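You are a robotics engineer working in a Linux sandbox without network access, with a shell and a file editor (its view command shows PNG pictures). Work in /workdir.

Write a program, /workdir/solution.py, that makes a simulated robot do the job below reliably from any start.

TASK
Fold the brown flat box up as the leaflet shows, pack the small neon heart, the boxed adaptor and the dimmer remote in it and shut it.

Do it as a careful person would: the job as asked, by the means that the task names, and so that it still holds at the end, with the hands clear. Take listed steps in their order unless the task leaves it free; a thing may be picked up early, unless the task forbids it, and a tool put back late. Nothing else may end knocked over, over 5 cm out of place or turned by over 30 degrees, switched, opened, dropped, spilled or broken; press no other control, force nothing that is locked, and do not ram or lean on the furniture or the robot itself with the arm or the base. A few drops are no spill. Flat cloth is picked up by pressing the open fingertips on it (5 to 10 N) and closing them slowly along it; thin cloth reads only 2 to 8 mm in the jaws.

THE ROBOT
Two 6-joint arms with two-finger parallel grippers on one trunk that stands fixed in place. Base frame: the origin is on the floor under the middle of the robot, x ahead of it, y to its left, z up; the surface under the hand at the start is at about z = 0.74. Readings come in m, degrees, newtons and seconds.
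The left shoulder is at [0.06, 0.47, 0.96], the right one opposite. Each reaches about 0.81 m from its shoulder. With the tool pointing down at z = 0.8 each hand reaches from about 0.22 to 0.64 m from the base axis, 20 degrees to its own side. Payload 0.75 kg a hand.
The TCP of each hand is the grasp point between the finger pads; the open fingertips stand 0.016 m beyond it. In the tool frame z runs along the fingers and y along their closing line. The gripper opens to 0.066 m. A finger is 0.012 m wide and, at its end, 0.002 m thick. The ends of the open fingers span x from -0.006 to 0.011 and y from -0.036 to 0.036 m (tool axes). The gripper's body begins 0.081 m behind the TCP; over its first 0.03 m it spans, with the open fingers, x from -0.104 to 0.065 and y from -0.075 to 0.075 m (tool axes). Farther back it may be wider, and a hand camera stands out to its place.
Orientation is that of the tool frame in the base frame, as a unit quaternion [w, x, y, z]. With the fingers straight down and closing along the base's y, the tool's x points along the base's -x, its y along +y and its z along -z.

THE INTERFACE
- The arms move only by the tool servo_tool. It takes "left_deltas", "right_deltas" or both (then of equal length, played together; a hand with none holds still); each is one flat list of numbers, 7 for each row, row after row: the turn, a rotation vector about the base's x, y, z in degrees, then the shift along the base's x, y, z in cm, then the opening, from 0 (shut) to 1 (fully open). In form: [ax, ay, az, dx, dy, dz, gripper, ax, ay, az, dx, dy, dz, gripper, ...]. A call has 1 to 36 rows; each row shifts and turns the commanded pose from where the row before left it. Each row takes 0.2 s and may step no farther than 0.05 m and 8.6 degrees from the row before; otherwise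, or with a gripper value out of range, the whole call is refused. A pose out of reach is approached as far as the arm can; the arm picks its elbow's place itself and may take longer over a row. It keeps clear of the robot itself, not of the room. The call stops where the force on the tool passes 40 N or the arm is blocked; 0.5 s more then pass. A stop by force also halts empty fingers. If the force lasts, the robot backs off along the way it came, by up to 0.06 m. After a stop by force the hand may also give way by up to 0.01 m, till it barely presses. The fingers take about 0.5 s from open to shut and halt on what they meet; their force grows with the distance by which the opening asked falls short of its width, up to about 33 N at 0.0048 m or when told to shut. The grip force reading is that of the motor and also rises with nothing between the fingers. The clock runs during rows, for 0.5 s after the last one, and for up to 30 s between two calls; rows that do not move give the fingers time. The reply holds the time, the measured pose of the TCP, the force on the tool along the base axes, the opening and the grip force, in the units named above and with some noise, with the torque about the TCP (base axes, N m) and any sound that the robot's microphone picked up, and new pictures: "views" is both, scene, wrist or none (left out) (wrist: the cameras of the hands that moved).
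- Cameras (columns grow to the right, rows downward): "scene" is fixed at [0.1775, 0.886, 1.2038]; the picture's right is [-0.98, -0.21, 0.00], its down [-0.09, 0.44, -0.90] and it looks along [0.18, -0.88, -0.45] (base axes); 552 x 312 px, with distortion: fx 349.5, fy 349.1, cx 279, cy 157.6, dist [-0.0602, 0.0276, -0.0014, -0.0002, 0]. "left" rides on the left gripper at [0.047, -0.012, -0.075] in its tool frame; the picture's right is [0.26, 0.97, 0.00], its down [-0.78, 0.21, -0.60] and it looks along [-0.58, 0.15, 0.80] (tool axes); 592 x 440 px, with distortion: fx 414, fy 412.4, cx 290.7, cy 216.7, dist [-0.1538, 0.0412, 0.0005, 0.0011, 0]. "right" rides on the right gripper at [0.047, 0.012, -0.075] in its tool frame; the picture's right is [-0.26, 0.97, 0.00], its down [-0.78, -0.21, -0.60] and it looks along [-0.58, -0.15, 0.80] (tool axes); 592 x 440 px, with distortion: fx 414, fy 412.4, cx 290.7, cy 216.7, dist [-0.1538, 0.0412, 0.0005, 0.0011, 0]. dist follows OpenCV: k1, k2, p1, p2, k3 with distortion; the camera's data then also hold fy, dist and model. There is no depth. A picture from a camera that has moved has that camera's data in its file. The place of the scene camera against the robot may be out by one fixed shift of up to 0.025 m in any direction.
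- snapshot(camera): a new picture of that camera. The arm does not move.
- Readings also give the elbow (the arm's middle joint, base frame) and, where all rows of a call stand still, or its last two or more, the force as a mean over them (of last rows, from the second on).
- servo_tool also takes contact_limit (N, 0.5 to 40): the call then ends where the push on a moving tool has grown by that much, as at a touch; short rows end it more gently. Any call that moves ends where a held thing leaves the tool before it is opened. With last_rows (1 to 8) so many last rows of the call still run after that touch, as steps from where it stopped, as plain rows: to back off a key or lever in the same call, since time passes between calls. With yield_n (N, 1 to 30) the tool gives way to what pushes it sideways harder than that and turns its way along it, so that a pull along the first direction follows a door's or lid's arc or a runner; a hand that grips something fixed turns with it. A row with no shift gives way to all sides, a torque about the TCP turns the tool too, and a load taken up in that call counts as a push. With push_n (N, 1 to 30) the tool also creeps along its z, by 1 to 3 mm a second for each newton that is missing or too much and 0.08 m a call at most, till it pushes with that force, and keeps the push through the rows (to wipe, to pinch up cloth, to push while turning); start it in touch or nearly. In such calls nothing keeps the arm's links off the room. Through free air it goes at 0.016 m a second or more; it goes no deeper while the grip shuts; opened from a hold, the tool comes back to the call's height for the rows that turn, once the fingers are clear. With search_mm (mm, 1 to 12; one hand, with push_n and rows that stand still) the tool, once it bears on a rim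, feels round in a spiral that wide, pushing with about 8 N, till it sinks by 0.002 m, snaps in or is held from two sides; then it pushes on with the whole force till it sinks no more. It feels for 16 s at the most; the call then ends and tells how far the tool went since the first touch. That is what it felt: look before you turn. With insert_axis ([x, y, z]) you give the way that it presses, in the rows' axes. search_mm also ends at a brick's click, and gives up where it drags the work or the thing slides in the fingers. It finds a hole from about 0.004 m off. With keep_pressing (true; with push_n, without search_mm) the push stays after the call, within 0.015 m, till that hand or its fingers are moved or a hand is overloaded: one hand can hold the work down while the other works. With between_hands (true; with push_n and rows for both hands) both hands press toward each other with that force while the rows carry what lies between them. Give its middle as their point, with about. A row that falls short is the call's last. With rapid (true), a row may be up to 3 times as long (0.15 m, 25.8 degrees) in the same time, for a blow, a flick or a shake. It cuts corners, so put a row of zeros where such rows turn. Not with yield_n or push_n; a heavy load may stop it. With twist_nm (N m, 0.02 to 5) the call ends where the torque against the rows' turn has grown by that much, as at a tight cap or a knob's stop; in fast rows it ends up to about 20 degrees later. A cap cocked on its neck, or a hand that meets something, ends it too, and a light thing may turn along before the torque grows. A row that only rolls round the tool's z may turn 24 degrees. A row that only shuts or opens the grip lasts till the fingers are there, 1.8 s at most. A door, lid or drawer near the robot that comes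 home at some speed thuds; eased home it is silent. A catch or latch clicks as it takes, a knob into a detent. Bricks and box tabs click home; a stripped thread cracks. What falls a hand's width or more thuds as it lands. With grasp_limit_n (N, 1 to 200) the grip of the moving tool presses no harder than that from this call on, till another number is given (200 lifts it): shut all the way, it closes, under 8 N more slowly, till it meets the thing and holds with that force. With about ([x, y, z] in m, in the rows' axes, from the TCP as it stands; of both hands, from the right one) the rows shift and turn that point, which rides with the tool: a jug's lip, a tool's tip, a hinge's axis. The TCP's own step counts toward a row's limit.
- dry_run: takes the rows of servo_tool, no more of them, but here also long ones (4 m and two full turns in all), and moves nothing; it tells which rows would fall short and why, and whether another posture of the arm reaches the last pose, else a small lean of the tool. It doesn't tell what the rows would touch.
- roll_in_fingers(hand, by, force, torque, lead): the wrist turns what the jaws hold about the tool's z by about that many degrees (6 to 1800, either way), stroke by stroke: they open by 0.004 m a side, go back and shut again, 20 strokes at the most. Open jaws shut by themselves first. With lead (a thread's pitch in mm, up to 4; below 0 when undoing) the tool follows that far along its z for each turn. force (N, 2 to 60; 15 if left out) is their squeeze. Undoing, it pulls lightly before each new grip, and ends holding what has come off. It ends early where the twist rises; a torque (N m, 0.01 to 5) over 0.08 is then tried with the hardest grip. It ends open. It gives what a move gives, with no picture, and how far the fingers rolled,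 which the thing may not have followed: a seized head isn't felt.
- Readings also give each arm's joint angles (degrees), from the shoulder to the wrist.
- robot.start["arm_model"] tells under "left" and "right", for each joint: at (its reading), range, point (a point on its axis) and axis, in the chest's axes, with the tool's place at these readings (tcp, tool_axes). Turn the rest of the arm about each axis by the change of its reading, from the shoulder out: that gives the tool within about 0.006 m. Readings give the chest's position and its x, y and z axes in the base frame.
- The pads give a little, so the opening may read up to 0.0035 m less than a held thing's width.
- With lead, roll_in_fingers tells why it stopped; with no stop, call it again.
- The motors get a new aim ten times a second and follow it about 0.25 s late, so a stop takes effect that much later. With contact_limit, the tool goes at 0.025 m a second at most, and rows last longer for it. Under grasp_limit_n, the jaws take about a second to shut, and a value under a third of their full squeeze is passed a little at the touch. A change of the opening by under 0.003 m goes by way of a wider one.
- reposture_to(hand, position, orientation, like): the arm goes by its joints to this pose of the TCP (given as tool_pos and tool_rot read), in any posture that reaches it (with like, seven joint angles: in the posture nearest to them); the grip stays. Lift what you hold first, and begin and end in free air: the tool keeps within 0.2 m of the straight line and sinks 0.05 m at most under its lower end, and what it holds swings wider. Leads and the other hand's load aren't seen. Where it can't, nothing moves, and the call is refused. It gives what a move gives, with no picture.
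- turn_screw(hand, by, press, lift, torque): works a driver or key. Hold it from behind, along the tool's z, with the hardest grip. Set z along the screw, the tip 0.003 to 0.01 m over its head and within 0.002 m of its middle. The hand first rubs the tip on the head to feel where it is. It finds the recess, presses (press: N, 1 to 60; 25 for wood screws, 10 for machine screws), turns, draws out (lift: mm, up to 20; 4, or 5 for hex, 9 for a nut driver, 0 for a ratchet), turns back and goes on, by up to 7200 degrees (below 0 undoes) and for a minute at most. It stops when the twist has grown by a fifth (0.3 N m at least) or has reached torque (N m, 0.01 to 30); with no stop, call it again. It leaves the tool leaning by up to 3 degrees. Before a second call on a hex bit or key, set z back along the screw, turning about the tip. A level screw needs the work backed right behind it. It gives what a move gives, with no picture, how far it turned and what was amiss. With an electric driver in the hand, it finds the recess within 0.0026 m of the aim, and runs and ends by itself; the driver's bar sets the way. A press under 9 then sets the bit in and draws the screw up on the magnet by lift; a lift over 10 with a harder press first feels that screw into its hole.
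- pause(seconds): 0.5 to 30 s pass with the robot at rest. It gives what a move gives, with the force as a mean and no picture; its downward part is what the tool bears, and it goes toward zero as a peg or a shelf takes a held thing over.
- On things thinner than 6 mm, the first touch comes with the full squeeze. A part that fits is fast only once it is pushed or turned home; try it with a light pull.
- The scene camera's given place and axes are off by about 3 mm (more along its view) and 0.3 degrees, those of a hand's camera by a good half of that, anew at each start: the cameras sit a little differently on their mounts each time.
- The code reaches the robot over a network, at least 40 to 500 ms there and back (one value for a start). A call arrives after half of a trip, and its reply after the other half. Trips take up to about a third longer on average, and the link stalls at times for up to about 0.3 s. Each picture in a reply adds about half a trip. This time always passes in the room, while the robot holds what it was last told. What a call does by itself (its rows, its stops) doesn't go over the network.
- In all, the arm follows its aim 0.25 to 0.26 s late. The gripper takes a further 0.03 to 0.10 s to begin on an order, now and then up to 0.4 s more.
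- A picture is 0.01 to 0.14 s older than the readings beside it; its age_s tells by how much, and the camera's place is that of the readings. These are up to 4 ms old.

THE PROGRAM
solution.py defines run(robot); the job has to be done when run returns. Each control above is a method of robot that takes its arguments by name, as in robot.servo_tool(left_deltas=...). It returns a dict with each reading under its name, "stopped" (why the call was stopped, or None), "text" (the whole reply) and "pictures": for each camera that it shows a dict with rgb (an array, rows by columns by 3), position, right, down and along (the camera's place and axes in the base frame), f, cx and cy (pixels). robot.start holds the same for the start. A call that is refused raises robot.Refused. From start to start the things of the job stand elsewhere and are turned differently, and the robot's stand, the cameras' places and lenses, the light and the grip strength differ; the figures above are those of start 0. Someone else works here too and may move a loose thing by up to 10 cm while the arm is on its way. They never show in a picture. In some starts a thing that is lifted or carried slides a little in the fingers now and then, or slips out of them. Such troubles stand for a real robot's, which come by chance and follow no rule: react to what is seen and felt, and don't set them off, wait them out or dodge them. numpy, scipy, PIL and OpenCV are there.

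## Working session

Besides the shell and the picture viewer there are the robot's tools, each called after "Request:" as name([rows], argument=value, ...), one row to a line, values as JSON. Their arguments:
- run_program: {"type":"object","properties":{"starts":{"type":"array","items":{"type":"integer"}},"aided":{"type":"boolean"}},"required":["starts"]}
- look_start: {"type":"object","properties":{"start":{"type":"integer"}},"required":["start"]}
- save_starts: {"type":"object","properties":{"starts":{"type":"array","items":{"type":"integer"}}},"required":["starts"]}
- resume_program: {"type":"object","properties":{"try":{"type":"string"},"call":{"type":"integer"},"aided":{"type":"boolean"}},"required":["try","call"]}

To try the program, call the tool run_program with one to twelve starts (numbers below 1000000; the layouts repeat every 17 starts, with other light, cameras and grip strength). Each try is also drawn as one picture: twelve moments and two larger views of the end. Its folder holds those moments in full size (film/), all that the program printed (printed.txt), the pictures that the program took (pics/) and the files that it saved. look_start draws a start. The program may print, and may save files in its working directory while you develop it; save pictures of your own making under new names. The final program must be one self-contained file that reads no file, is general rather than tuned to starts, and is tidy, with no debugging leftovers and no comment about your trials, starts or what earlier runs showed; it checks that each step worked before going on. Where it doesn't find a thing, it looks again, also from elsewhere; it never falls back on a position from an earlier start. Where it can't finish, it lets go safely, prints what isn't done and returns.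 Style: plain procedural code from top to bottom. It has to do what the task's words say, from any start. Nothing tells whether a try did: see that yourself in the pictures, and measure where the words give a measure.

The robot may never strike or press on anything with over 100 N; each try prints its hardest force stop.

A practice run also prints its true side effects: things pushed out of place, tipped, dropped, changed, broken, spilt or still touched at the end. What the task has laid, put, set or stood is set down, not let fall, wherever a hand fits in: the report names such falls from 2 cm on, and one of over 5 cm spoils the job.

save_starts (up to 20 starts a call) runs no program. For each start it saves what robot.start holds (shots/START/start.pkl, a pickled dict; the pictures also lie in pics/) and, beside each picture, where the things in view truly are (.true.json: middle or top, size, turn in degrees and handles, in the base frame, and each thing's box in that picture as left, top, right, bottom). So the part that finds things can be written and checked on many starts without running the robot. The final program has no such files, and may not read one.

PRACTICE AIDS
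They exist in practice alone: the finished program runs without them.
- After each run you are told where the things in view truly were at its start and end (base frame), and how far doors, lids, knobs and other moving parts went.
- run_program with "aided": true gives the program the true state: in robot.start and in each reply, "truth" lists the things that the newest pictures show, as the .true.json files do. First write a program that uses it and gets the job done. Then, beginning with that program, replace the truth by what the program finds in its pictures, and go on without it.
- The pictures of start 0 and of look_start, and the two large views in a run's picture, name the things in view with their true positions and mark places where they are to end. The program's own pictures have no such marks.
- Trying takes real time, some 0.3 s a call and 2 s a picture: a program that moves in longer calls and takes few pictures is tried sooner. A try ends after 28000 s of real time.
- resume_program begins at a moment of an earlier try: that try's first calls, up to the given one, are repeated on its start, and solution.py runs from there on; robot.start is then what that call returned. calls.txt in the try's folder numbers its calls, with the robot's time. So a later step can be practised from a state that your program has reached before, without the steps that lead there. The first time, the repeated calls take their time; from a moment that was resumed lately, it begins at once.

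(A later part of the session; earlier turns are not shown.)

```bash
cd /workdir && cat src/45_look.py src/50_fold.py
```

```text
# ---------------------------------------------------------------- looking and getting about

PARKING = {'left': [0.33, 0.42, 0.98], 'right': [0.33, -0.25, 0.98]}


def spread(index):
    return np.sqrt(np.diag(W['P'])[index])


def expect(name, degrees, give_or_take):
    """Set what a crease's angle should be after it was worked on."""
    index = ANGLE[name]
    W['x'][index] = np.radians(degrees)
    W['P'][index] = W['P'][:, index] = 0
    doubt(index, np.radians(give_or_take))


def shaken(*names, by=4):
    """Allow for some creases having given way a little."""
    for name in names:
        doubt(ANGLE[name], np.radians(by))


def locate(picture):
    """Correct the estimate by a picture; if the box is not about where it should be, search more widely."""
    span = np.zeros(SIZE)
    span[list(ANGLE.values())] = 2.5 * spread(list(ANGLE.values()))
    span[POSE] = 2.5 * spread(POSE) + spread(ZEROS[picture['hand']]).max() * np.array([1, 1, 3])
    if fit_box(picture, search_box([picture], W['x'] - span, W['x'] + span)):
        return True
    before, span[POSE] = W['P'].copy(), (0.12, 0.12, 0.7)
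    doubt(POSE, span[POSE] / 2)
    if fit_box(picture, search_box([picture], W['x'] - span, W['x'] + span)):
        return True
    W['P'] = before
    return False


def well_known(names):
    """Whether the box's place and the named creases are known well enough, the arms' own errors aside."""
    index = [0, 1, 2, *ANGLE.values()]
    spreads = dict(zip(index, np.sqrt(np.diag(np.linalg.inv(np.linalg.inv(W['P'])[np.ix_(index, index)])))))
    limits = {0: 0.0015, 1: 0.002, 2: 0.012, **{ANGLE[name]: 0.05 for name in names}}
    return all(spreads[i] < limit for i, limit in limits.items())


def look(hand, views, *names):
    """Measure the box's place and the named creases anew, from as many of the views as it takes.
    A view is the tips' place in the box frame, and may add the tool's pointing and closing directions."""
    make_way_for(hand)
    doubt(POSE, [0.012, 0.012, 0.06])
    for view in views + views:
        before, point = box_frame()[0], box_stop(*view, gap=66, swing=True)
        if posture(hand, point) is None:
            continue
        go(hand, point, grasp_limit_n=200)
        if locate(take_picture(hand)) and np.linalg.norm(box_frame()[0] - before) < 0.04:
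            if well_known(names):
                debug_look(names)
                return
    raise Trouble('the box cannot be made out')


def back_off(hand, distance=80):
    """Open the jaws a little and draw the fingers straight back, giving way to the other hand if need be."""
    stay(hand)
    place, axes = tip_pose(hand)
    work(hand, stop(place, axes, min(66, width(hand) + 14)), grasp_limit_n=200)
    back, aside = -axes[:, 2] * distance * MM, unit((place - tip_pose(OTHER[hand])[0]) * [1, 1, 0]) * 0.05
    for step in (back, back / 2 + aside, back / 2, aside):
        try:
            go(hand, stop(place + step, axes, speed=80))
            return
        except Trouble:
            stay(hand)
    raise Trouble(f'the {hand} hand cannot be drawn back')


def park(hand):
    """Take a hand up and away from the work."""
    if np.linalg.norm(tip_pose(hand)[0] - PARKING[hand]) > 0.03:
        if tip_pose(hand)[0][2] < at(0, 0, 100)[2]:
            back_off(hand, 100)
        go(hand, stop(PARKING[hand], tool_axes(DOWN, [0, 1, 0]), 66, swing=True), grasp_limit_n=200)


def make_way_for(hand):
    """Park the other hand unless it holds or presses something."""
    other = OTHER[hand]
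    if W[other]['grip'] > 0 and not W[other]['press'].any():
        park(other)


def attempt(step, *arguments, tries=3):
    """Do a step; where it goes wrong, let go, take both hands away and begin it again."""
    for tries_left in reversed(range(tries)):
        try:
            return step(*arguments)
        except Trouble as trouble:
            if not tries_left:
                raise
            print('Once more, because', trouble)
            clear_hands()


def clear_hands():
    """Let go and park both hands; where one is in the other's way, the other goes first."""
    waiting = sorted(HANDS, key=lambda hand: -tip_pose(hand)[0][2])
    for _ in range(5):
        hand = waiting.pop(0)
        try:
            back_off(hand)
            park(hand)
        except Trouble:
            waiting.append(hand)
        if not waiting:
            return
    raise Trouble('the hands cannot be taken away')


def press_on(hand, place, axes, force, gap, height=100):
    """Set the fingertips down on a place from so many mm above it, and press."""
    go(hand, stop(place + UP * height * MM, axes, gap, swing=True))
    settle(hand, stop(place + UP * 0.018, axes, speed=120), 2)
    work(hand, stop(place - UP * 0.003, axes, speed=25))
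    stay(hand)
    place, axes = tip_pose(hand)
    work(hand, stop(place, axes, press=DOWN * force))
    return place


def lift_off(hand, height=90):
    stay(hand)
    place, axes = tip_pose(hand)
    go(hand, stop(place + UP * 0.015, axes, speed=50), stop(place + UP * height * MM, axes))


def find_blank():
    """Find the flat blank from high above, looking from more places if need be."""
    park('right')
    low, high = W['x'].copy(), W['x'].copy()
    low[POSE], high[POSE] = (0.2, -0.02, -1.1), (0.62, 0.36, 1.1)
    doubt(POSE, [0.2, 0.2, 1])
    for x, near, far in ((0.38, 0.2, 0.4), (0.46, 0.27, 0.45), (0.3, 0.1, 0.33)):
        pictures = []
        for y in (near, far):
            go('left', stop([x, y, 1.0], tool_axes(DOWN, [1, 0, 0]), 66, swing=True))
            pictures.append(take_picture('left'))
        guess = search_box(pictures, low, high)
        if fit_box(pictures[0], guess) and locate(pictures[1]):
            return
    raise Trouble('the flat box cannot be found')


def calibrate(hand, views):
    """Learn the errors of an arm's readings by seeing the box from several sides.
    A view is the tips' place from the box's middle (mm) and the tool's directions, all along the room's axes."""
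    doubt(POSE, [0.002, 0.002, 0.004])
    good = 0
    for *place, pointing, closing in views:
        go(hand, stop(box_frame()[0] + np.array(place) * MM, tool_axes(pointing, closing), 66, swing=True))
        good += locate(take_picture(hand))
    debug_look(())
    if good < len(views) - 2:
        raise Trouble(f'the {hand} camera does not make out the box')


def drag_blank():
    """Slide the flat blank to where the left hand reaches its far side."""
    for _ in range(4):
        farthest = max((CORNERS[name] @ matrix[0] + shift[0]).max() for name, (matrix, shift) in panel_frames(W['x']).items())
        x, y = W['x'][:2]
        shift = np.array([min(np.clip(x, 0.33, 0.36) - x, max(0, 0.53 - farthest)), max(0, 0.22 - y), 0])
        if np.linalg.norm(shift) < 0.025:
            return
        axes = tool_axes(DOWN, [0, 1, 0])
        place = press_on('left', at(np.clip((0.36 - x) / MM, -30, 30), 60, CARD), axes, 14, 30)
        work('left', stop(place + shift, axes, speed=60, press=DOWN * 16 + 6 * unit(shift)))
        W['x'][:2] += (tip_pose('left')[0] - place)[:2]
        lift_off('left')
        doubt(POSE, [0.015, 0.015, 0.1])
        go('left', stop(at(0, 0, 0) + [0.01, 0.03, 0.22], tool_axes(DOWN, [1, 0, 0]), 66, swing=True))
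        if not locate(take_picture('left')):
            find_blank()
    raise Trouble('the flat box does not slide')


# ---------------------------------------------------------------- folding
# Card springs back to about 0.6 of the angle at which it was held, so each crease is bent well past its goal.

ACROSS, LENGTHWISE = (1, 0, 0), (0, 1, 0)
SIDES = ('side+', 'side-')
FRONT = ('front', 'top', 'inner')
FIRST_PLACE = (0.395, 0.23)
LEFT_CALIBRATION = [
    (0, 40, 200, DOWN, (1, 0, 0)), (90, 20, 110, DOWN, (1, 0, 0)), (-20, 120, 130, (0, -0.5, -1), (1, 0, 0)),
    (60, 90, 130, DOWN, (0, 1, 0)), (-40, 60, 150, (0.4, 0, -1), (0, 1, 0)), (0, 160, 180, DOWN, (-1, 0, 0)),
    (60, -60, 120, (0.2, -0.2, -1), (-1, 0.5, 0)), (-60, 40, 110, DOWN, (1, 0, 0))]
RIGHT_CALIBRATION = [
    (-20, -200, 190, (0, 0.25, -1), (-1, 0, 0)), (-60, -210, 110, (0, 0.1, -1), (-1, 0.3, 0)),
    (-60, -170, 130, (0, 0.3, -1), (0, 1, 0)), (0, -150, 170, (0, 0.8, -1), (1, 0, 0)),
    (40, -220, 110, (0, 0.2, -1), (-1, -0.4, 0))]
FRONT_VIEWS = [(-70, -110, 160, (0, 0.5, -1), LENGTHWISE), (-50, -170, 140, (0, 0.2, -1), (-1, 0, 0)),
               (-30, -120, 170, (0.4, 0.3, -1), (1, 1, 0))]
TRAY_VIEWS = [(-40, -105, 140, DOWN, (-1, 0, 0)), (-80, -60, 160, (0, 1, -1), (1, 1, 0))] + FRONT_VIEWS
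BACK_VIEWS = [(-40, 160, 140), (-70, 60, 180, (-0.3, 0, -1), LENGTHWISE), (0, 100, 220)]
LID_VIEWS = [(-50, 250, 260, DOWN, (1, 1, 0)), (-70, 280, 260, (0, -0.8, -1), LENGTHWISE), (-50, 180, 270),
             (30, 190, 280, (0.4, 0, -1), (0, -1, 0))]


def side_views(s):
    return [(12 + s * 90, 40, 140), (12 + s * 40, 60, 220), (s * 60, -40, 200, DOWN, (-1, 0, 0))]


def straddle(s):
    """Lift a low side a little: one fingertip presses on the floor, the other takes the side's edge,
    and the hand tips over the first."""
    name, hand = sided('side', s), 'left'
    theta, v = angle(name), 0 if s > 0 else -20
    flat, force = theta < 5, DOWN * (18 if s > 0 else 13)
    gap, level = min(66, 18 + 53.2 * cos(theta)), -2.8 if flat else -2
    # Tipping straight away from the shoulder would line the wrist up with the forearm, so the hand leans aside.
    shoulder = in_box(W[hand]['points'][0])
    bearing = np.degrees(np.arctan2(shoulder[1], s * (s * 100 - shoulder[0])))
    lean = np.copysign(max(0, 24 - abs(bearing)) / 1.45, bearing + 8)

    def inner_tip(place, tilt, jaws, ask=None, **options):
        axes = tool_axes(along(s * sin(tilt), 0, -cos(tilt)), along(*ACROSS))
        axes = turn(axes[:, 1], lean * np.clip(tilt / 30, 0, 1)) @ axes
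        return stop(place, axes, ask, **{'speed': 30, 'press': force, 'side': -s * jaws / 2, **options})

    def over(w, **options):
        return inner_tip(at(s * 88, v, w), level, gap, gap, press=None, **options)

    go(hand, over(80, speed=150, swing=True))
    settle(hand, over(max(18, 8 + 53.2 * sin(theta)), speed=150))
    work(hand, over(12, speed=60), over(1.5, speed=20))
    stay(hand)
    place = tip_pose(hand, -s * gap / 2)[0]
    work(hand, inner_tip(place, level, gap))
    if in_box(tip_pose(hand, -s * gap / 2)[0])[2] > 7:
        raise Trouble('a finger has landed on the side')
    touched(hand, -s * gap / 2, UP, at(0, 0, CARD - 0.3), 0.5)
    aim = level
    for _ in range(3 if flat else 0):
        tilt = np.degrees(np.arcsin(tip_pose(hand)[1][:, 2] @ along(s, 0, 0)))
        debug_note('tilt', tilt)
        if abs(tilt - level) < 0.2:
            break
        aim += level - tilt
        work(hand, inner_tip(place, aim, gap))
    work(hand, *[inner_tip(place, aim, gap - 5, gap - 14)] * 2, grasp_limit_n=9 if flat else 5)
    debug_note('caught', width(hand), in_box(tip_pose(hand, -s * width(hand) / 2)[0]), in_box(tip_pose(hand, s * width(hand) / 2)[0]))
    still = 0
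    for tilt in [11, 23, 35] + [46] * 10:
        jaws = width(hand)
        work(hand, inner_tip(place, tilt, jaws, max(0, jaws - 12), press=force if jaws > 32 else DOWN * 5),
             grasp_limit_n=16 if tilt > 40 and theta > 20 else 10)
        debug_note('|', tilt, width(hand), W['reading'][hand + '_finger_force'])
        still = still + 1 if tilt > 40 and abs(jaws - width(hand)) < 1.5 else 0
        if still > 3 or width(hand) < 6 or (theta < 20 and W['reading'][hand + '_finger_force'] < 1):
            break
    jaws = width(hand)
    stay(hand)
    place, wide = tip_pose(hand, -s * jaws / 2)[0], min(66, jaws + 25)
    go(hand, inner_tip(place, tilt, jaws, press=DOWN * 4), inner_tip(place, tilt, jaws + 5, jaws + 5, press=DOWN * 4),
       inner_tip(place, max(0, tilt - 30) if jaws > 20 else 0, wide, wide, speed=60, press=DOWN * 2),
       inner_tip(place + UP * 0.09, 0, wide, 66, speed=150, press=None), grasp_limit_n=200)


def pinch(hand, *stops, thickest=6):
    """Shut the jaws on card and make sure that it is between them."""
    work(hand, *stops, grasp_limit_n=200)
    holds_card(hand, thickest)


def holds_card(hand, thickest=6):
    debug_note('jaws', width(hand))
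    if not 0.7 < width(hand) < thickest:
        raise Trouble(f'the {hand} hand does not hold the card')


def overbend(s):
    """Pinch a half-raised side, lean it far in and hold it there."""
    theta = angle(sided('side', s))

    def wall(degrees, above=0, **options):
        tilt = max(degrees - 90, -12)
        return box_stop(s * (96.5 + 35 * cos(degrees)), 0, 1.5 + 35 * sin(degrees) + above,
                        (s * sin(tilt), 0, -cos(tilt)), **options)

    go('left', wall(theta, 70, gap=50, swing=True))
    settle('left', wall(theta, 35), 2)
    enter('left', wall(theta, speed=60))
    pinch('left', wall(max(theta, 78), gap=0, speed=25))
    carry(FIRST_PLACE)
    work('left', *[wall(a, speed=60) for a in np.linspace(max(theta, 78), 144, 8)[1:]])
    wait(7)
    go('left', *[wall(a, speed=60) for a in np.linspace(144, 85, 6)[1:]], wall(85, gap=30), wall(85, 70, gap=66))
    for kind in ('front ear', 'back ear'):
        expect(sided(kind, s), -2, 3)


def fold_side(s):
    name = sided('side', s)
    for _ in range(10):
        look('left', side_views(s), name)
        theta = angle(name)
        if theta > 81:
            return
        expect(name, theta, 30)
        if theta > 55:
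            overbend(s)
            expect(name, 85, 10)
        else:
            straddle(s)
            expect(name, theta + 25, 18)
    raise Trouble('a side does not stay up')


def pinch_side(s, v):
    """Take hold of a raised side with the left hand."""
    def wall(w, out=0, **options):
        return box_stop(s * (96.5 + out), v, w, DOWN, (s, 0, 0), **options)

    out = 35 * cos(angle(sided('side', s)))
    go('left', wall(120, out, gap=40, swing=True), wall(70, out))
    enter('left', wall(22, out, speed=60))
    pinch('left', wall(22, gap=0, speed=15))


def carry(goal):
    """Slide the box by the side that the left hand holds, till it stands square at the goal."""
    stay('left')
    (place, axes), (origin, box_axes) = tip_pose('left'), box_frame()
    work('left', stop(np.r_[goal, origin[2]] + (place - origin) @ box_axes, box_axes.T @ axes, speed=60))
    W['x'][POSE] = *goal, 0
    doubt(POSE, [0.005, 0.005, 0.03])


def release_side():
    stay('left')
    place, axes = tip_pose('left')
    go('left', stop(place + UP * 0.002, axes, 30), stop(place + UP * 0.11, axes))


def move_box(s, goal):
    for _ in range(4):
        shaken(sided('side', s), by=2)
        look('left', side_views(s))
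        if np.linalg.norm(W['x'][:2] - goal) < 0.009 and abs(W['x'][2]) < 0.07:
            return
        pinch_side(s, 0)
        carry(goal)
        release_side()
    raise Trouble('the box does not follow the hand')


def hold_down(u, v):
    """Keep the box from turning, with the right hand's fingertips on a panel that lies flat."""
    press_on('right', at(u, v, CARD), tool_axes(along(0, 0.56, -1), along(*ACROSS)), 12, 20)


def fold_ear(s, end):
    """Fold in the ear of the side s at the front (end -1) or back (end 1)."""
    name = sided('front ear' if end < 0 else 'back ear', s)

    def ear(degrees, w, out=0, **options):
        closing = s * end * cos(degrees), sin(degrees), 0
        return box_stop(s * (96.5 + out - 44 * sin(degrees)), end * (78.3 + 44 * cos(degrees)), w, DOWN, closing, **options)

    look('left', BACK_VIEWS if end > 0 else side_views(s))
    begin = max(0, angle(name))
    out = 40 * cos(angle(sided('side', s)))
    go('left', ear(begin, 150, out, gap=44, swing=True))
    hold_down(*((-s * 50, -12) if end > 0 else (-s * 70, -178)))
    settle('left', ear(begin, 68, out), 3)
    enter('left', ear(begin, 22, out, speed=60))
    pinch('left', ear(begin, 22, gap=0, speed=15))
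    expect(name, 50, 35)
    work('left', *[ear(a, 22, speed=80) for a in np.linspace(begin, 148, 14)[1:]])
    wait(6)
    holds_card('left')
    work('left', *[ear(a, 22, speed=80) for a in np.linspace(148, 86, 6)[1:]], ear(86, 24, gap=25))
    go('left', ear(86, 70), ear(86, 130, gap=66))
    lift_off('right')
    expect(name, 86, 2)
    shaken(sided('side', s), by=2)


def finger(which, u, v, w, tilt, gap, push=(0, 0), **options):
    """A waypoint for one fingertip (-1 the nearer to the front, 1 the farther) of a hand that closes lengthwise
    and points towards the back. push is a force and its angle below the level."""
    press = push[0] * along(0, cos(push[1]), -sin(push[1]))
    return box_stop(u, v, w, (0, sin(tilt), -cos(tilt)), LENGTHWISE, gap=gap, side=which * gap / 2, press=press, **options)


def raise_front():
    """Get a finger under the front wall, stand it up and break the crease along its top."""
    def shovel(v, w, **options):
        return finger(-1, -35, v, w, 45, 66, **options)

    look('left', side_views(-1))
    pinch_side(-1, 40)
    held = tip_pose('left')
    go('right', shovel(-250, 110, swing=True), shovel(-225, 55))
    if angle('front') < 25:
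        work('left', stop(held[0] + UP * 0.038, held[1], speed=50))
        holds_card('left')
        go('right', shovel(-180, 12, speed=60), shovel(-160, 12, speed=60))
        work('left', stop(held[0] + UP * 0.001, held[1], speed=50))
    expect('front', 45, 20)
    expect('top', 35, 20)
    work('right', shovel(-148, 32, speed=40), shovel(-134, 53, speed=40), shovel(-107, 69, speed=40),
         shovel(-80, 74, speed=40, push=(3, 0)))
    work('right', shovel(-66, 70, speed=20, push=(10, 30)), shovel(-59, 59, speed=20, push=(10, 70)),
         shovel(-58, 47, speed=20, push=(10, 100)))
    wait(4)
    debug_tell('front held')
    go('right', shovel(-66, 72, speed=60), shovel(-95, 85, speed=80), shovel(-190, 85), shovel(-240, 110))
    release_side()
    shaken(*SIDES, by=3)
    look('right', FRONT_VIEWS, 'front', 'top')
    if angle('front') < 35 or angle('top') < 35:
        raise Trouble('the front wall does not stay bent')


def front_grip(pitch, w, **options):
    """A waypoint for jaws on the doubled front wall, with the box tipped forward by some degrees."""
    return box_stop(10, -81.7 + 3.5 * cos(pitch) - w * sin(pitch), w * cos(pitch) + 3.5 * sin(pitch),
                    (0, sin(pitch), -cos(pitch)), LENGTHWISE, **options)


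def roll_front():
    """With the left hand holding the box, roll the inner wall over the ears and down against the front wall."""
    def over(v, w, tilt, gap=60, **options):
        return finger(1, 10, v, w, tilt, gap, **options)

    def before(v, w, tilt, **options):
        return finger(-1, 10, v, w, tilt, 66, **options)

    look('left', side_views(-1))
    pinch_side(-1, 45)
    look('right', FRONT_VIEWS)
    if angle('front') < 82:
        W['clicks'] = 0
    if angle('top') + angle('inner') < 88:
        way = [over(-150, 87, 15), over(-110, 87, 15, speed=60), over(-58, 83, 12, speed=50), over(-41, 73, 10, speed=40, push=(2, 40))]
    else:
        way = [before(-150, 27, 52), before(-100, 28, 52, speed=50), before(-83, 32, 52, speed=30), over(-40, 68, 38, 54, speed=30)]
    go('right', over(-190, 130, 15, swing=True), way[0])
    for name in FRONT:
        expect(name, 55, 15)
    work('right', *way[1:], over(-35, 51, 6, 54, speed=40, push=(2, 90)))
    debug_tell('b')
    work('right', over(-39, 34, 3, 51, speed=20, push=(2, 120)), over(-50, 22, 2, 38, speed=20, push=(2, 130)))
    debug_tell('d')
    work('right', over(-62, 17, 2, 25, speed=20))


def squeeze_front():
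    """Squeeze the doubled wall shut; where the tabs drag on the floor, ease off and squeeze again."""
    for _ in range(4):
        work('right', front_grip(2, 16, gap=min(25, width('right') + 5), speed=20), *[front_grip(2, 16, gap=0, speed=15)] * 2)
        debug_note('jaws', width('right'))
        if width('right') < 9.5:
            break
    if not 6.5 < width('right') < 11:
        raise Trouble('the inner wall does not come down')


def seat_tabs():
    """Press on the ridge of the doubled wall while the right hand eases its grip, so that the tabs click home."""
    release_side()
    for name in (*FRONT, 'front ear+', 'front ear-', *SIDES):
        expect(name, {'top': 73, 'inner': 106}.get(name, 89.5), 1.5)
    for _ in range(3):
        look('left', side_views(-1))
        press_on('left', at(-80, -77, 58), tool_axes(along(0.12, -0.16, -1), along(*ACROSS)), 14, 4, height=30)
        debug_tell('pressed')
        if in_box(tip_pose('left')[0])[2] > 52:
            set_jaws('right', 14)
            wait(1)
            debug_tell('eased')
            if not W['clicks']:
                set_jaws('right', 0)
        lift_off('left', height=30)
        go('left', box_stop(-85, 40, 130, DOWN, ACROSS))
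        if W['clicks']:
            break
    set_jaws('right', 30)
    lift_off('right', height=110)


def lock_front():
    roll_front()
    squeeze_front()
    debug_tell('f')
    seat_tabs()
    expect('top', 90, 2)
    expect('inner', 89, 2)
    expect('front', 75, 15)
    look('right', FRONT_VIEWS, 'front')
    if angle('front') < 82 or not W['clicks']:
        expect('top', 55, 10)
        expect('inner', 55, 15)
        raise Trouble('the tabs have not clicked home')
    expect('front', 89.5, 1)


def raise_back():
    """Tip the box by its front wall, get a finger under the lid's end and swing it up."""
    def under(v, w, slope=45, gap=66, **options):
        return box_stop(0, v, w, (0, -cos(slope), -sin(slope)), (0, sin(slope), -cos(slope)), gap=gap, side=gap / 2, **options)

    def arc(degrees, radius=196, **options):
        return under(81.7 + radius * cos(degrees), radius * sin(degrees), max(45, degrees - 20), 66 if degrees < 60 else 40, **options)

    look('right', TRAY_VIEWS)
    go('left', under(385, 150, swing=True))
    if angle('back') < 12:
        go('right', front_grip(3, 130, gap=30, swing=True))
        settle('right', front_grip(3, 70), 2)
        enter('right', front_grip(2, 28, speed=60))
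        pinch('right', front_grip(2, 28, gap=0, speed=15), thickest=13)
        work('right', front_grip(15, 28, speed=20))
        holds_card('right', 13)
    go('left', under(365, 55), under(322, 12, speed=60), under(300, 12, speed=60))
    if angle('back') < 12:
        work('right', front_grip(1, 28, speed=25))
        go('right', front_grip(1, 28, gap=30), front_grip(1, 110))
    hold_down(-10, 10)
    expect('back', 35, 18)
    expect('lid', 10, 12)
    work('left', *[arc(a, 215 - 0.4 * min(a, 50), speed=90) for a in range(12, 103, 10)])
    wait(6)
    debug_tell('back held')
    go('left', *[arc(a, speed=120) for a in (85, 70, 55, 48)], arc(48, 290))
    look('left', LID_VIEWS, 'back', 'lid')
    if angle('back') + angle('lid') < 32:
        raise Trouble('the back wall does not stay up')


def either_way(hand, path):
    """The way round (1 or -1) in which a hand can follow a path with its jaws."""
    for flip in (-1, 1):
        try:
            plan(hand, path(flip))
            return flip
        except Trouble:
            pass
    raise Trouble(f'the {hand} hand cannot reach round the lid')


def bend_wing(s):
    """Take a wing from the lid's end and turn it in till it lies almost back on the lid."""
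    name = sided('wing', s)
    begin, slant = angle(name), 22

    def wing(degrees, flip, away=0, **options):
        frames = folded({name: degrees})
        axes = frames[name][0]
        pointing = -cos(slant) * axes[:, 1] - s * sin(slant) * axes[:, 0]
        return stop(on(frames, name, s * 129, 250, 1.5) - away * MM * pointing, tool_axes(pointing, flip * axes[:, 2]), **options)

    flip = either_way('left', lambda way: [wing(begin, way, 60, swing=True)] + [wing(a, way) for a in np.linspace(begin, 155, 10)])
    go('left', wing(begin, flip, 60, gap=50, swing=True))
    settle('left', wing(begin, flip, 35), 2)
    enter('left', wing(begin, flip, speed=60))
    pinch('left', wing(begin, flip, gap=0, speed=15))
    expect(name, 80, 25)
    work('left', *[wing(a, flip, speed=80) for a in np.linspace(begin, 152, 15)[1:]])
    wait(7)
    debug_tell('held %.1f' % width('left'))
    go('left', *[wing(a, flip, speed=80) for a in np.linspace(152, 85, 6)[1:]], wing(85, flip, gap=20),
       wing(85, flip, 50), wing(85, flip, 80, gap=66))


def hold_floor():
    """Have the right hand keep the box still while the lid is worked on."""
    if not W['right']['press'].any():
        look('right', TRAY_VIEWS)
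        hold_down(-10, 10)


def fold_wing(s):
    name = sided('wing', s)
    hold_floor()
    for _ in range(4):
        shaken('back', 'lid', 'flap')
        look('left', LID_VIEWS, 'back', 'lid', name)
        if angle(name) > 83:
            return
        bend_wing(s)
    raise Trouble('a wing does not stay up')


def fold_flap():
    """Bend the flap only so far that it will press against the front wall from inside and keep the lid shut."""
    def edge(back, degrees, depth=20, **options):
        frames = folded({'back': back, 'flap': degrees})
        axes = frames['flap'][0]
        return stop(on(frames, 'flap', 0, 333 - depth, 1.5), tool_axes(-axes[:, 1], -axes[:, 2]), **options)

    hold_floor()
    for _ in range(3):
        shaken('back', 'lid')
        look('left', LID_VIEWS, 'back', 'lid', 'flap')
        back, begin = angle('back'), angle('flap')
        if begin > 40:
            lift_off('right')
            return
        go('left', edge(back, begin, -80, gap=60, swing=True), edge(back, begin, -20))
        enter('left', edge(back, begin, speed=60))
        pinch('left', edge(back, begin, gap=0, speed=15))
        expect('flap', 45, 20)
        work('left', *[edge(back + (30 - back) * t, begin + (90 - begin) * t, speed=80) for t in np.linspace(0, 1, 12)[1:]])
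        wait(4)
        go('left', *[edge(30 + 15 * t, 90 - 38 * t, speed=80) for t in np.linspace(0, 1, 6)[1:]],
           edge(45, 52, gap=30), edge(45, 52, -60))
    raise Trouble('the flap does not stay bent')
```

```bash
cd /workdir && cat src/55_items.py src/60_pack.py src/70_shut.py src/90_run.py dev/k3.py
```

```text
# ---------------------------------------------------------------- seeing the things to pack
# Each thing: its length, width and height (mm), the height and hue (degrees) of the pattern on its top,
# and the place and heading that it is to have in the box.

THINGS = {
    'neon heart': {'size': (75, 58, 10), 'top': 14, 'hue': -33, 'goal': (-33, 34), 'heading': 90},
    'boxed adaptor': {'size': (78, 46, 24), 'top': 24, 'hue': -147, 'goal': (40, 2), 'heading': 90},
    'dimmer remote': {'size': (62, 34, 14), 'top': 15, 'hue': 183, 'goal': (-36, -29), 'heading': 0}}
HEART = [(2, -24), (24, -2), (28, 5), (27, 12), (22, 19), (15, 21), (9, 18), (2, 11)]


def make_pattern(name):
    """Weights for colour and for dark print, at 2 px per mm, that sum to 1 over the thing's top seen from above."""
    colour, ink = np.zeros((2, 241, 241), 'f4')

    def pixel(x, y):
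        return round(120 + 2 * x), round(120 + 2 * y)

    def patch(image, x0, y0, x1, y1, weight):
        cv2.rectangle(image, pixel(x0, y0), pixel(x1, y1), weight, -1)

    if name == 'neon heart':
        patch(colour, -40, -32, 40, 32, -0.5)
        cv2.polylines(colour, [np.array([pixel(s * x, y) for x, y in HEART]) for s in (1, -1)], False, 1, 15)
    elif name == 'boxed adaptor':
        patch(colour, -52, -23, 52, 30, -1)
        patch(colour, -39, 9, 39, 23, 1)
        patch(colour, -36, 13, 6, 19, 0.5)
        patch(ink, -36, -9, 34, 7, -0.4)
        patch(ink, -36, -4, 34, 2, 1)
    else:
        patch(colour, -38, -24, 38, 24, -0.25)
        patch(colour, -31, -17, 31, 17, 1)
        for x in (-16.5, 16.5):
            cv2.circle(colour, pixel(x, 0), 19, -2, -1)
    share = 0.3 if ink.any() else 0
    return np.dstack([(1 - share) * colour / colour[colour > 0].sum(), share * ink / max(1, ink[ink > 0].sum())])


PATTERNS = {name: make_pattern(name) for name in THINGS}


def thing_evidence(picture, name):
    """For each pixel how far it has the colour of a thing's pattern, and how far it is dark print."""
    light = np.log(picture['colour'] + 0.08)
    colour = light @ np.exp(1j * np.radians(np.array([0, 120, 240]) - THINGS[name]['hue']))
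    match = np.clip((np.abs(colour) - 0.24) / 0.12, 0, 1) * np.clip((22 - np.abs(np.angle(colour, deg=True))) / 6, 0, 1)
    ink = np.clip(cv2.morphologyEx(light.mean(2), cv2.MORPH_BLACKHAT, np.ones((15, 15))) / 0.2, 0, 1)
    return np.dstack([match, ink]) * picture['free'][..., None]


def best_match(picture, name, evidence, middle, reach, cell, yaws):
    """The score, place and yaw at which a thing's pattern fits best within reach (m) of a place."""
    half, margin = round(reach / cell), round(0.055 / cell)
    corner = middle - (half + margin) * cell
    above = from_above(picture, evidence, corner, cell, (2 * (half + margin) + 1,) * 2, THINGS[name]['top'] * MM)
    scale = 0.5 * MM / cell
    pattern, best = cv2.GaussianBlur(PATTERNS[name], (0, 0), 0.5 / scale) / scale ** 2, (-1,)
    for yaw in yaws:
        warp = cv2.getRotationMatrix2D((120, 120), -yaw, scale) + [[0, 0, margin - 120]]
        scores = cv2.matchTemplate(above, cv2.warpAffine(pattern, warp, (2 * margin + 1,) * 2), cv2.TM_CCORR)
        _, score, _, where = cv2.minMaxLoc(scores)
        best = max(best, (score, *(middle + (np.array(where) - half) * cell), yaw))
    return best[0], np.array(best[1:3]), best[3]


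def outline(name, place, yaw, height=0):
    """The corners of a thing, so many mm over the table."""
    corners = np.array([(1, 1, 0), (-1, 1, 0), (-1, -1, 0), (1, -1, 0)]) * THINGS[name]['size'] * MM / 2
    return np.r_[place[:2], W['x'][3] + height * MM] + corners @ turn(UP, yaw).T


def spot(picture, name, middle=(0.42, -0.03), reach=0.36):
    """The place on the table and the yaw of a thing that is wholly in a picture, or None."""
    evidence = thing_evidence(picture, name)
    _, place, yaw = best_match(picture, name, evidence, np.array(middle[:2]), reach, 2.5 * MM, range(0, 360, 6))
    score, place, yaw = best_match(picture, name, evidence, place, 4 * MM, 0.5 * MM, yaw + np.arange(-5., 6))
    pixels, seen = project(picture, *camera_pose(picture, W['x'])[:2], outline(name, place, yaw, THINGS[name]['top']))
    whole = seen.all() and sample(picture['free'], pixels).sum() > 2
    debug_spot(name, score, whole, place, yaw)
    return (np.r_[place, W['x'][3]], yaw) if score > 0.55 and whole else None


# ---------------------------------------------------------------- packing

SEARCH_VIEWS = [(0.44, -0.36, 120), (0.44, -0.24, 60), (0.26, -0.36, 90), (0.38, -0.18, 60), (0.34, -0.14, 90),
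                (0.26, -0.42, 90), (0.5, -0.42, 60), (0.26, -0.12, 0), (0.32, -0.42, 120)]  # x, y and heading
HAND_CORNERS = np.array([(65, 0, -98), (-104, 0, -98), (0, 75, -98), (0, -75, -98)]) * MM  # from the fingers' ends
PLATFORM = (0.187, 0.86)  # the hand has to keep ahead of the robot's platform, or above it
TABLE_CORNER, TABLE_CELL, TABLE_SHAPE = np.array([0.1, -0.5]), 0.003, (250, 250)


def slanted(heading, tilt, roll=1):
    """Tool axes with level jaws and the fingers tilted towards a heading; with roll 1 the camera is underneath."""
    ahead = np.array([cos(heading), sin(heading), 0])
    return tool_axes(ahead * sin(tilt) + DOWN * cos(tilt), roll * np.cross(UP, ahead))


def bearing(place):
    x, y, _ = place - W['right']['points'][0]
    return np.degrees(np.arctan2(y, x))


def viewpoint(place, axes, distance, **options):
    """A waypoint from which the right camera sees a place between the fingers."""
    return stop(place + axes @ [0.03, 0, -distance * MM], axes, 66, **options)


def can_follow(stops):
    """Whether the right hand can follow a path from a view of its start, with some reach to spare."""
    stops = [viewpoint(stops[0]['place'], stops[0]['axes'], 75), *stops]
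    corners = np.vstack([point['place'] + HAND_CORNERS @ point['axes'].T for point in stops])
    q = posture('right', stops[0])
    if q is None or np.any((corners[:, 0] < PLATFORM[0]) & (corners[:, 2] < PLATFORM[1])):
        return False
    try:
        for point in stops:
            q = straight('right', q, point, 1)[-1]
            if q[2] < np.radians(34) or np.abs(q[3]) > 1.7 or np.abs(q[5]) > 2.95:
                return False
    except Trouble:
        return False
    return True


def search_pictures():
    make_way_for('right')
    for x, y, heading in SEARCH_VIEWS:
        go('right', stop([x, y, 1.07], slanted(heading, 0), 66, swing=True), grasp_limit_n=200)
        yield take_picture('right')


def find_thing(name):
    for picture in search_pictures():
        seen = spot(picture, name)
        if seen:
            return seen
    raise Trouble(f'the {name} cannot be found')


def look_closely(name, place, yaw, axes, distance=60):
    """Measure a thing's place and yaw from just above it, with the hand turned as it will work on it."""
    top = place + UP * THINGS[name]['top'] * MM
    go('right', viewpoint(top, axes, distance + 70, swing=True), viewpoint(top, axes, distance))
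    seen = spot(take_picture('right'), name, place, 0.04)
    if not seen or np.linalg.norm(seen[0] - place) > 0.025 or abs(sin(seen[1] - yaw)) > 0.3:
        raise Trouble(f'the {name} is not where it was')
    return seen[0], (seen[1] - yaw + 90) % 180 - 90


def lies_inside(name, place, yaw):
    """Whether a thing lies in the box, clear of where the lid's wings and flap go."""
    u, v, _ = in_box(outline(name, place, yaw)).T
    return np.abs(u).max() < 88 and v.min() > -62 and v.max() < 80


def grips(place, yaw, tilts):
    """The headings, tilts and rolls with which the jaws would lie across a thing, the best first."""
    ahead = bearing(place) + (yaw - bearing(place) + 90) % 180 - 90
    return [(heading, tilt, roll) for roll in (1, -1) for heading in (ahead, ahead + 180) for tilt in tilts]


def goal_of(name):
    return at(*THINGS[name]['goal'], CARD), np.degrees(W['x'][2]) + THINGS[name]['heading']


def way_in(name, place, heading, tilt, roll):
    """The path that takes a thing over the front wall to its place in the box, or None."""
    goal, yaw = goal_of(name)
    turned = (yaw - heading + 180) % 360 - 180
    for degrees in (turned, turned - np.copysign(360, turned)):
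        path = [stop(place + (goal - place) * t + UP * height * MM, slanted(heading + degrees * t, tilt, roll))
                for t, height in ((0, 0), (0, 77), (0.25, 77), (0.5, 77), (0.75, 77), (1, 74), (1, -3))]
        if can_follow(path):
            return path
    return None


def grip_for_packing(name, place, yaw):
    return next((grip for grip in grips(place, yaw, (14, 25, 31)) if way_in(name, place, *grip)), None)


def holds(name):
    debug_note('jaws', width('right'))
    if not -6 < width('right') - THINGS[name]['size'][1] < 3:
        raise Trouble(f'the {name} is not in the hand')


def grasp(name, place, axes):
    _, breadth, height = THINGS[name]['size']
    settle('right', stop(place + UP * (height + 16) * MM, axes, min(66, breadth + 16), speed=80), 1.2)
    enter('right', stop(place - UP * 3 * MM, axes, speed=40), within=10)
    set_jaws('right', 0, grasp_limit_n=24)
    holds(name)


def let_go():
    stay('right')
    place, axes = tip_pose('right')
    set_jaws('right', min(66, width('right') + 9), grasp_limit_n=200)
    go('right', stop(place + UP * 0.025, axes, speed=60), stop(place + UP * 0.085, axes))


def put_in(name, place, yaw, grip):
    heading, tilt, roll = grip
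    place, turned = look_closely(name, place, yaw, slanted(*grip))
    path = way_in(name, place, heading + turned, tilt, roll)
    if not path:
        raise Trouble(f'the {name} is out of reach')
    grasp(name, place, path[0]['axes'])
    go('right', *path[1:-1])
    holds(name)
    work('right', dict(path[-1], speed=50))
    if miss('right', path[-1])[2] > 33:
        go('right', *path[-2:0:-1])
        work('right', dict(path[0], speed=50))
    debug_note('down', miss('right', path[-1]), width('right'))
    let_go()
    goal, yaw = goal_of(name)
    place, turned = look_closely(name, goal, yaw, path[-1]['axes'], 110)
    if not lies_inside(name, place, yaw + turned):
        raise Trouble(f'the {name} does not lie well in the box')


def free_shifts(name, place, yaw):
    """Ways to slide a thing, sorted by how little else lies on them or beside the thing at their ends."""
    bare = np.zeros(TABLE_SHAPE, 'f4')
    for _, picture in zip(range(5), search_pictures()):
        colour = picture['colour']
        plain = (colour.min(2) > 0.45) & (colour.max(2) < 1.18 * colour.min(2)) & (picture['free'] > 0)
        bare = np.maximum(bare, from_above(picture, cv2.erode(plain.astype('u1'), np.ones((7, 7))),
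                                           TABLE_CORNER, TABLE_CELL, TABLE_SHAPE))

    def covered(*shapes):
        mask = np.zeros(TABLE_SHAPE, 'f4')
        for corners in shapes:
            cells = np.round((corners[:, :2] - TABLE_CORNER) / TABLE_CELL).astype('i4')
            cv2.fillConvexPoly(mask, cv2.convexHull(cells), 1)
        return mask

    corners = outline(name, place, yaw)
    fingers = place + np.array([(15, 58, 0), (-15, 58, 0), (-15, -58, 0), (15, -58, 0)]) * MM @ turn(UP, yaw).T
    clutter = (1 - bare) * (1 - cv2.dilate(covered(corners), np.ones((7, 7))))
    shifts = [np.array([cos(a), sin(a), 0]) * far * MM for a in range(0, 360, 15) for far in range(40, 221, 20)]
    return sorted(shifts, key=lambda shift: np.sum(clutter * covered(np.vstack([corners, corners + shift]), fingers + shift))
                  + 400 * np.linalg.norm(shift))


def slide(name, place, yaw, shifts):
    """Slide a thing by the first of some shifts that the hand can make, with closed fingertips on its middle."""
    height = UP * THINGS[name]['size'][2] * MM
    for shift in shifts:
        for heading, tilt in [(yaw + 90, 0), (yaw - 90, 0)] + [(bearing(place), tilt) for tilt in (12, 24, 34, 42, -20)]:
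            axes = slanted(heading, tilt)
            if can_follow([stop(place + height, axes), stop(place + height + shift, axes)]):
                begin = press_on('right', look_closely(name, place, yaw, axes)[0] + height, axes, 7, 2, height=35)
                debug_note('slide', shift / MM, tilt, (begin - place) / MM)
                work('right', stop(begin + shift, axes, speed=50, press=DOWN * 8 + 2 * unit(shift)))
                lift_off('right', height=70)
                return
    raise Trouble(f'the {name} cannot be reached')


def pack(name):
    """Lay a thing in the box. Where the jaws cannot take it as it lies, slide it to a better place first."""
    failures = 0
    for _ in range(9):
        try:
            look('right', TRAY_VIEWS)
            place, yaw = find_thing(name)
            if lies_inside(name, place, yaw):
                return
            grip = grip_for_packing(name, place, yaw)
            if np.all(np.abs(in_box(place)[:2]) < 85):
                slide(name, place, yaw, [(goal_of(name)[0] - place) * [part, part, 0] for part in (1, 0.6)])
            elif not grip or failures % 3 == 2:
                shifts = free_shifts(name, place, yaw)
                slide(name, place, yaw, (shift for shift in shifts if grip_for_packing(name, place + shift * 0.85, yaw)))
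                failures = 0
            else:
                return put_in(name, place, yaw, grip)
        except Trouble as trouble:
            print('Once more, because', trouble)
            failures += 1
            clear_hands()
    raise Trouble(f'the {name} is not packed')


# ---------------------------------------------------------------- shutting

SHUT_VIEWS = [(-60, -140, 190, (0, 0.3, -1), (-1, 1, 0)), (-20, -130, 220, (0.4, 0, -1), (-1, 0, 0)),
              (-50, -170, 210, (0.4, 0.6, -1), (-1, 1, 0))]
LOW_VIEWS = [(-40, -130, 110, (0, 1, -1), (-1, 1, 0)), (-60, -120, 150, (0, 0.3, -1), (-1, 1, 0))] + SHUT_VIEWS


def behind(v, w=50, tilt=43, **options):
    """A waypoint for the left hand's lower fingertip behind the back wall; the upper one then leans on the lid."""
    return box_stop(0, v, w, (0, -sin(tilt), -cos(tilt)), (0, cos(tilt), -sin(tilt)), gap=66, side=33, **options)


def stand_back_wall():
    """With the right hand against the front wall, push the back wall upright and keep it so."""
    def block(v, w, **options):
        return box_stop(0, v, w, (0, 1, -1), gap=66, **options)

    shaken('back', 'lid')
    look('left', LID_VIEWS, 'back', 'lid')
    look('right', TRAY_VIEWS)
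    go('left', behind(310, 130, 58, swing=True), behind(290, 60, 58))
    go('right', block(-125, 95, swing=True), block(-95, 42, speed=60))
    work('right', block(-86, 42, speed=20))
    work('left', behind(200, 44, 58, speed=80), behind(130, speed=60), behind(83, speed=30, press=along(0, -1, 0) * 3))
    wait(5)
    debug_tell('behind')
    go('right', block(-115, 60, speed=60), block(-170, 170))
    expect('back', 89, 3)
    expect('lid', 50, 15)
    shaken('flap')


def on_lid(lid, tilt, **options):
    """A waypoint for the right hand's farther fingertip on the lid, near its flap."""
    place = on(folded({'back': 90, 'lid': lid}), 'lid', 0, 258, 0)
    return stop(place, tool_axes(along(0, sin(tilt), -cos(tilt)), along(*LENGTHWISE)), 32, side=16, **options)


def tuck_flap():
    """Bend the flap in with one finger while the other brings the lid down, till the flap is behind the front wall."""
    def on_flap(lid, flap, tilt, gap, away=0, beyond=0, **options):
        place = on(folded({'back': 90, 'lid': lid, 'flap': flap}), 'flap', 0, 315.5, -away) + beyond * MM * along(0, 1, 0)
        return stop(place, tool_axes(along(0, sin(tilt), -cos(tilt)), along(*LENGTHWISE)), gap, side=-gap / 2, **options)

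    lid, flap = angle('lid'), angle('flap')
    go('right', on_flap(lid, flap, 30, 50, 40, swing=True))
    settle('right', on_flap(lid, flap, 30, 50, 15), 2)
    work('right', on_flap(lid + 1, flap, 30, 50, speed=30),
         *[on_flap(lid + (60 - lid) * t, flap + (112 - flap) * t, 30 + 12 * t, 50 - 18 * t, beyond=11 * t, speed=30)
           for t in np.linspace(0, 1, 6)[1:]])
    debug_tell('bent')
    work('right', on_flap(68, 112, 43, 32, beyond=11, speed=40), on_flap(83, 110, 44, 32, beyond=11, speed=40))
    debug_tell('in')
    work('right', on_lid(85, 25, speed=30), on_lid(85, 8, speed=30))
    debug_tell('let')


def press_lid(seconds):
    work('right', on_lid(92, 8, speed=25), on_lid(92, 8, speed=25, press=DOWN * 8))
    wait(seconds)
    lift_off('right')


def look_at_lid():
    expect('lid', 72, 14)
    expect('flap', 70, 22)
    look('right', LOW_VIEWS)
    return angle('lid')


def shut_box():
    stand_back_wall()
    for _ in range(4):
        look('right', SHUT_VIEWS, 'lid', 'flap')
        tuck_flap()
        press_lid(0.5)
        if look_at_lid() > 76:
            break
    else:
        raise Trouble('the flap does not go in')
    go('right', on_lid(60, 8, swing=True))
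    press_lid(4)
    go('left', behind(110, 60), behind(150, 140))
    wait(3)
    shaken('back')
    if look_at_lid() < 84:
        raise Trouble('the lid does not stay shut')


# ---------------------------------------------------------------- the job

def find_box():
    find_blank()
    drag_blank()
    calibrate('left', LEFT_CALIBRATION)


def calibrate_right():
    park('left')
    calibrate('right', RIGHT_CALIBRATION)
    park('right')


STEPS = [
    ('finding the flat box', find_box),
    ('folding up the far side', fold_side, 1),
    ('setting the box straight', move_box, 1, FIRST_PLACE),
    ('folding up the near side', fold_side, -1),
    ('bringing the box nearer', move_box, -1, (0.36, 0.23)),
    ('checking the right arm against the box', calibrate_right),
    ('folding in the far front ear', fold_ear, 1, -1),
    ('folding in the near front ear', fold_ear, -1, -1),
    ('raising the front wall', raise_front),
    ('bringing the box between the hands', move_box, -1, (0.35, 0.09)),
    ('locking the front wall', lock_front),
    ('folding in the far back ear', fold_ear, 1, 1),
    ('folding in the near back ear', fold_ear, -1, 1),
    ('raising the back wall', raise_back),
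    ('folding the far wing', fold_wing, 1),
    ('folding the near wing', fold_wing, -1),
    ('folding the flap', fold_flap),
    *[('packing the ' + name, pack, name) for name in THINGS],
    ('shutting the box', shut_box)]


def run(robot):
    W.update(robot=robot, reading=robot.start, clicks=0)
    set_up_estimate()
    set_up_arms(robot.start)
    done = 0
    try:
        for _, step, *arguments in STEPS:
            attempt(step, *arguments)
            done += 1
        print('The box is folded, packed and shut.')
    except (Trouble, robot.Refused) as trouble:
        print(f'Stopped, because {trouble}. Not done:', ', '.join(step[0] for step in STEPS[done:]))
    try:
        clear_hands()
    except (Trouble, robot.Refused) as trouble:
        print('Not done: taking the hands clear, because', trouble)
import traceback
def run(robot):
    begin(robot)
    try:
        for n, (text, step, *arguments) in enumerate(STEPS):
            if n >= W.get('step', 0):
                W['step'] = n; checkpoint('%02d' % n); log('>>', text)
                attempt(step, *arguments)
        W['step'] = 99; checkpoint('99'); log('DONE')
    except Trouble as t: print('gave up', t)
    except Exception: print(traceback.format_exc()[-700:])
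    try: clear_hands()
    except Trouble as t: print('not clear', t)
    tell('end')
```

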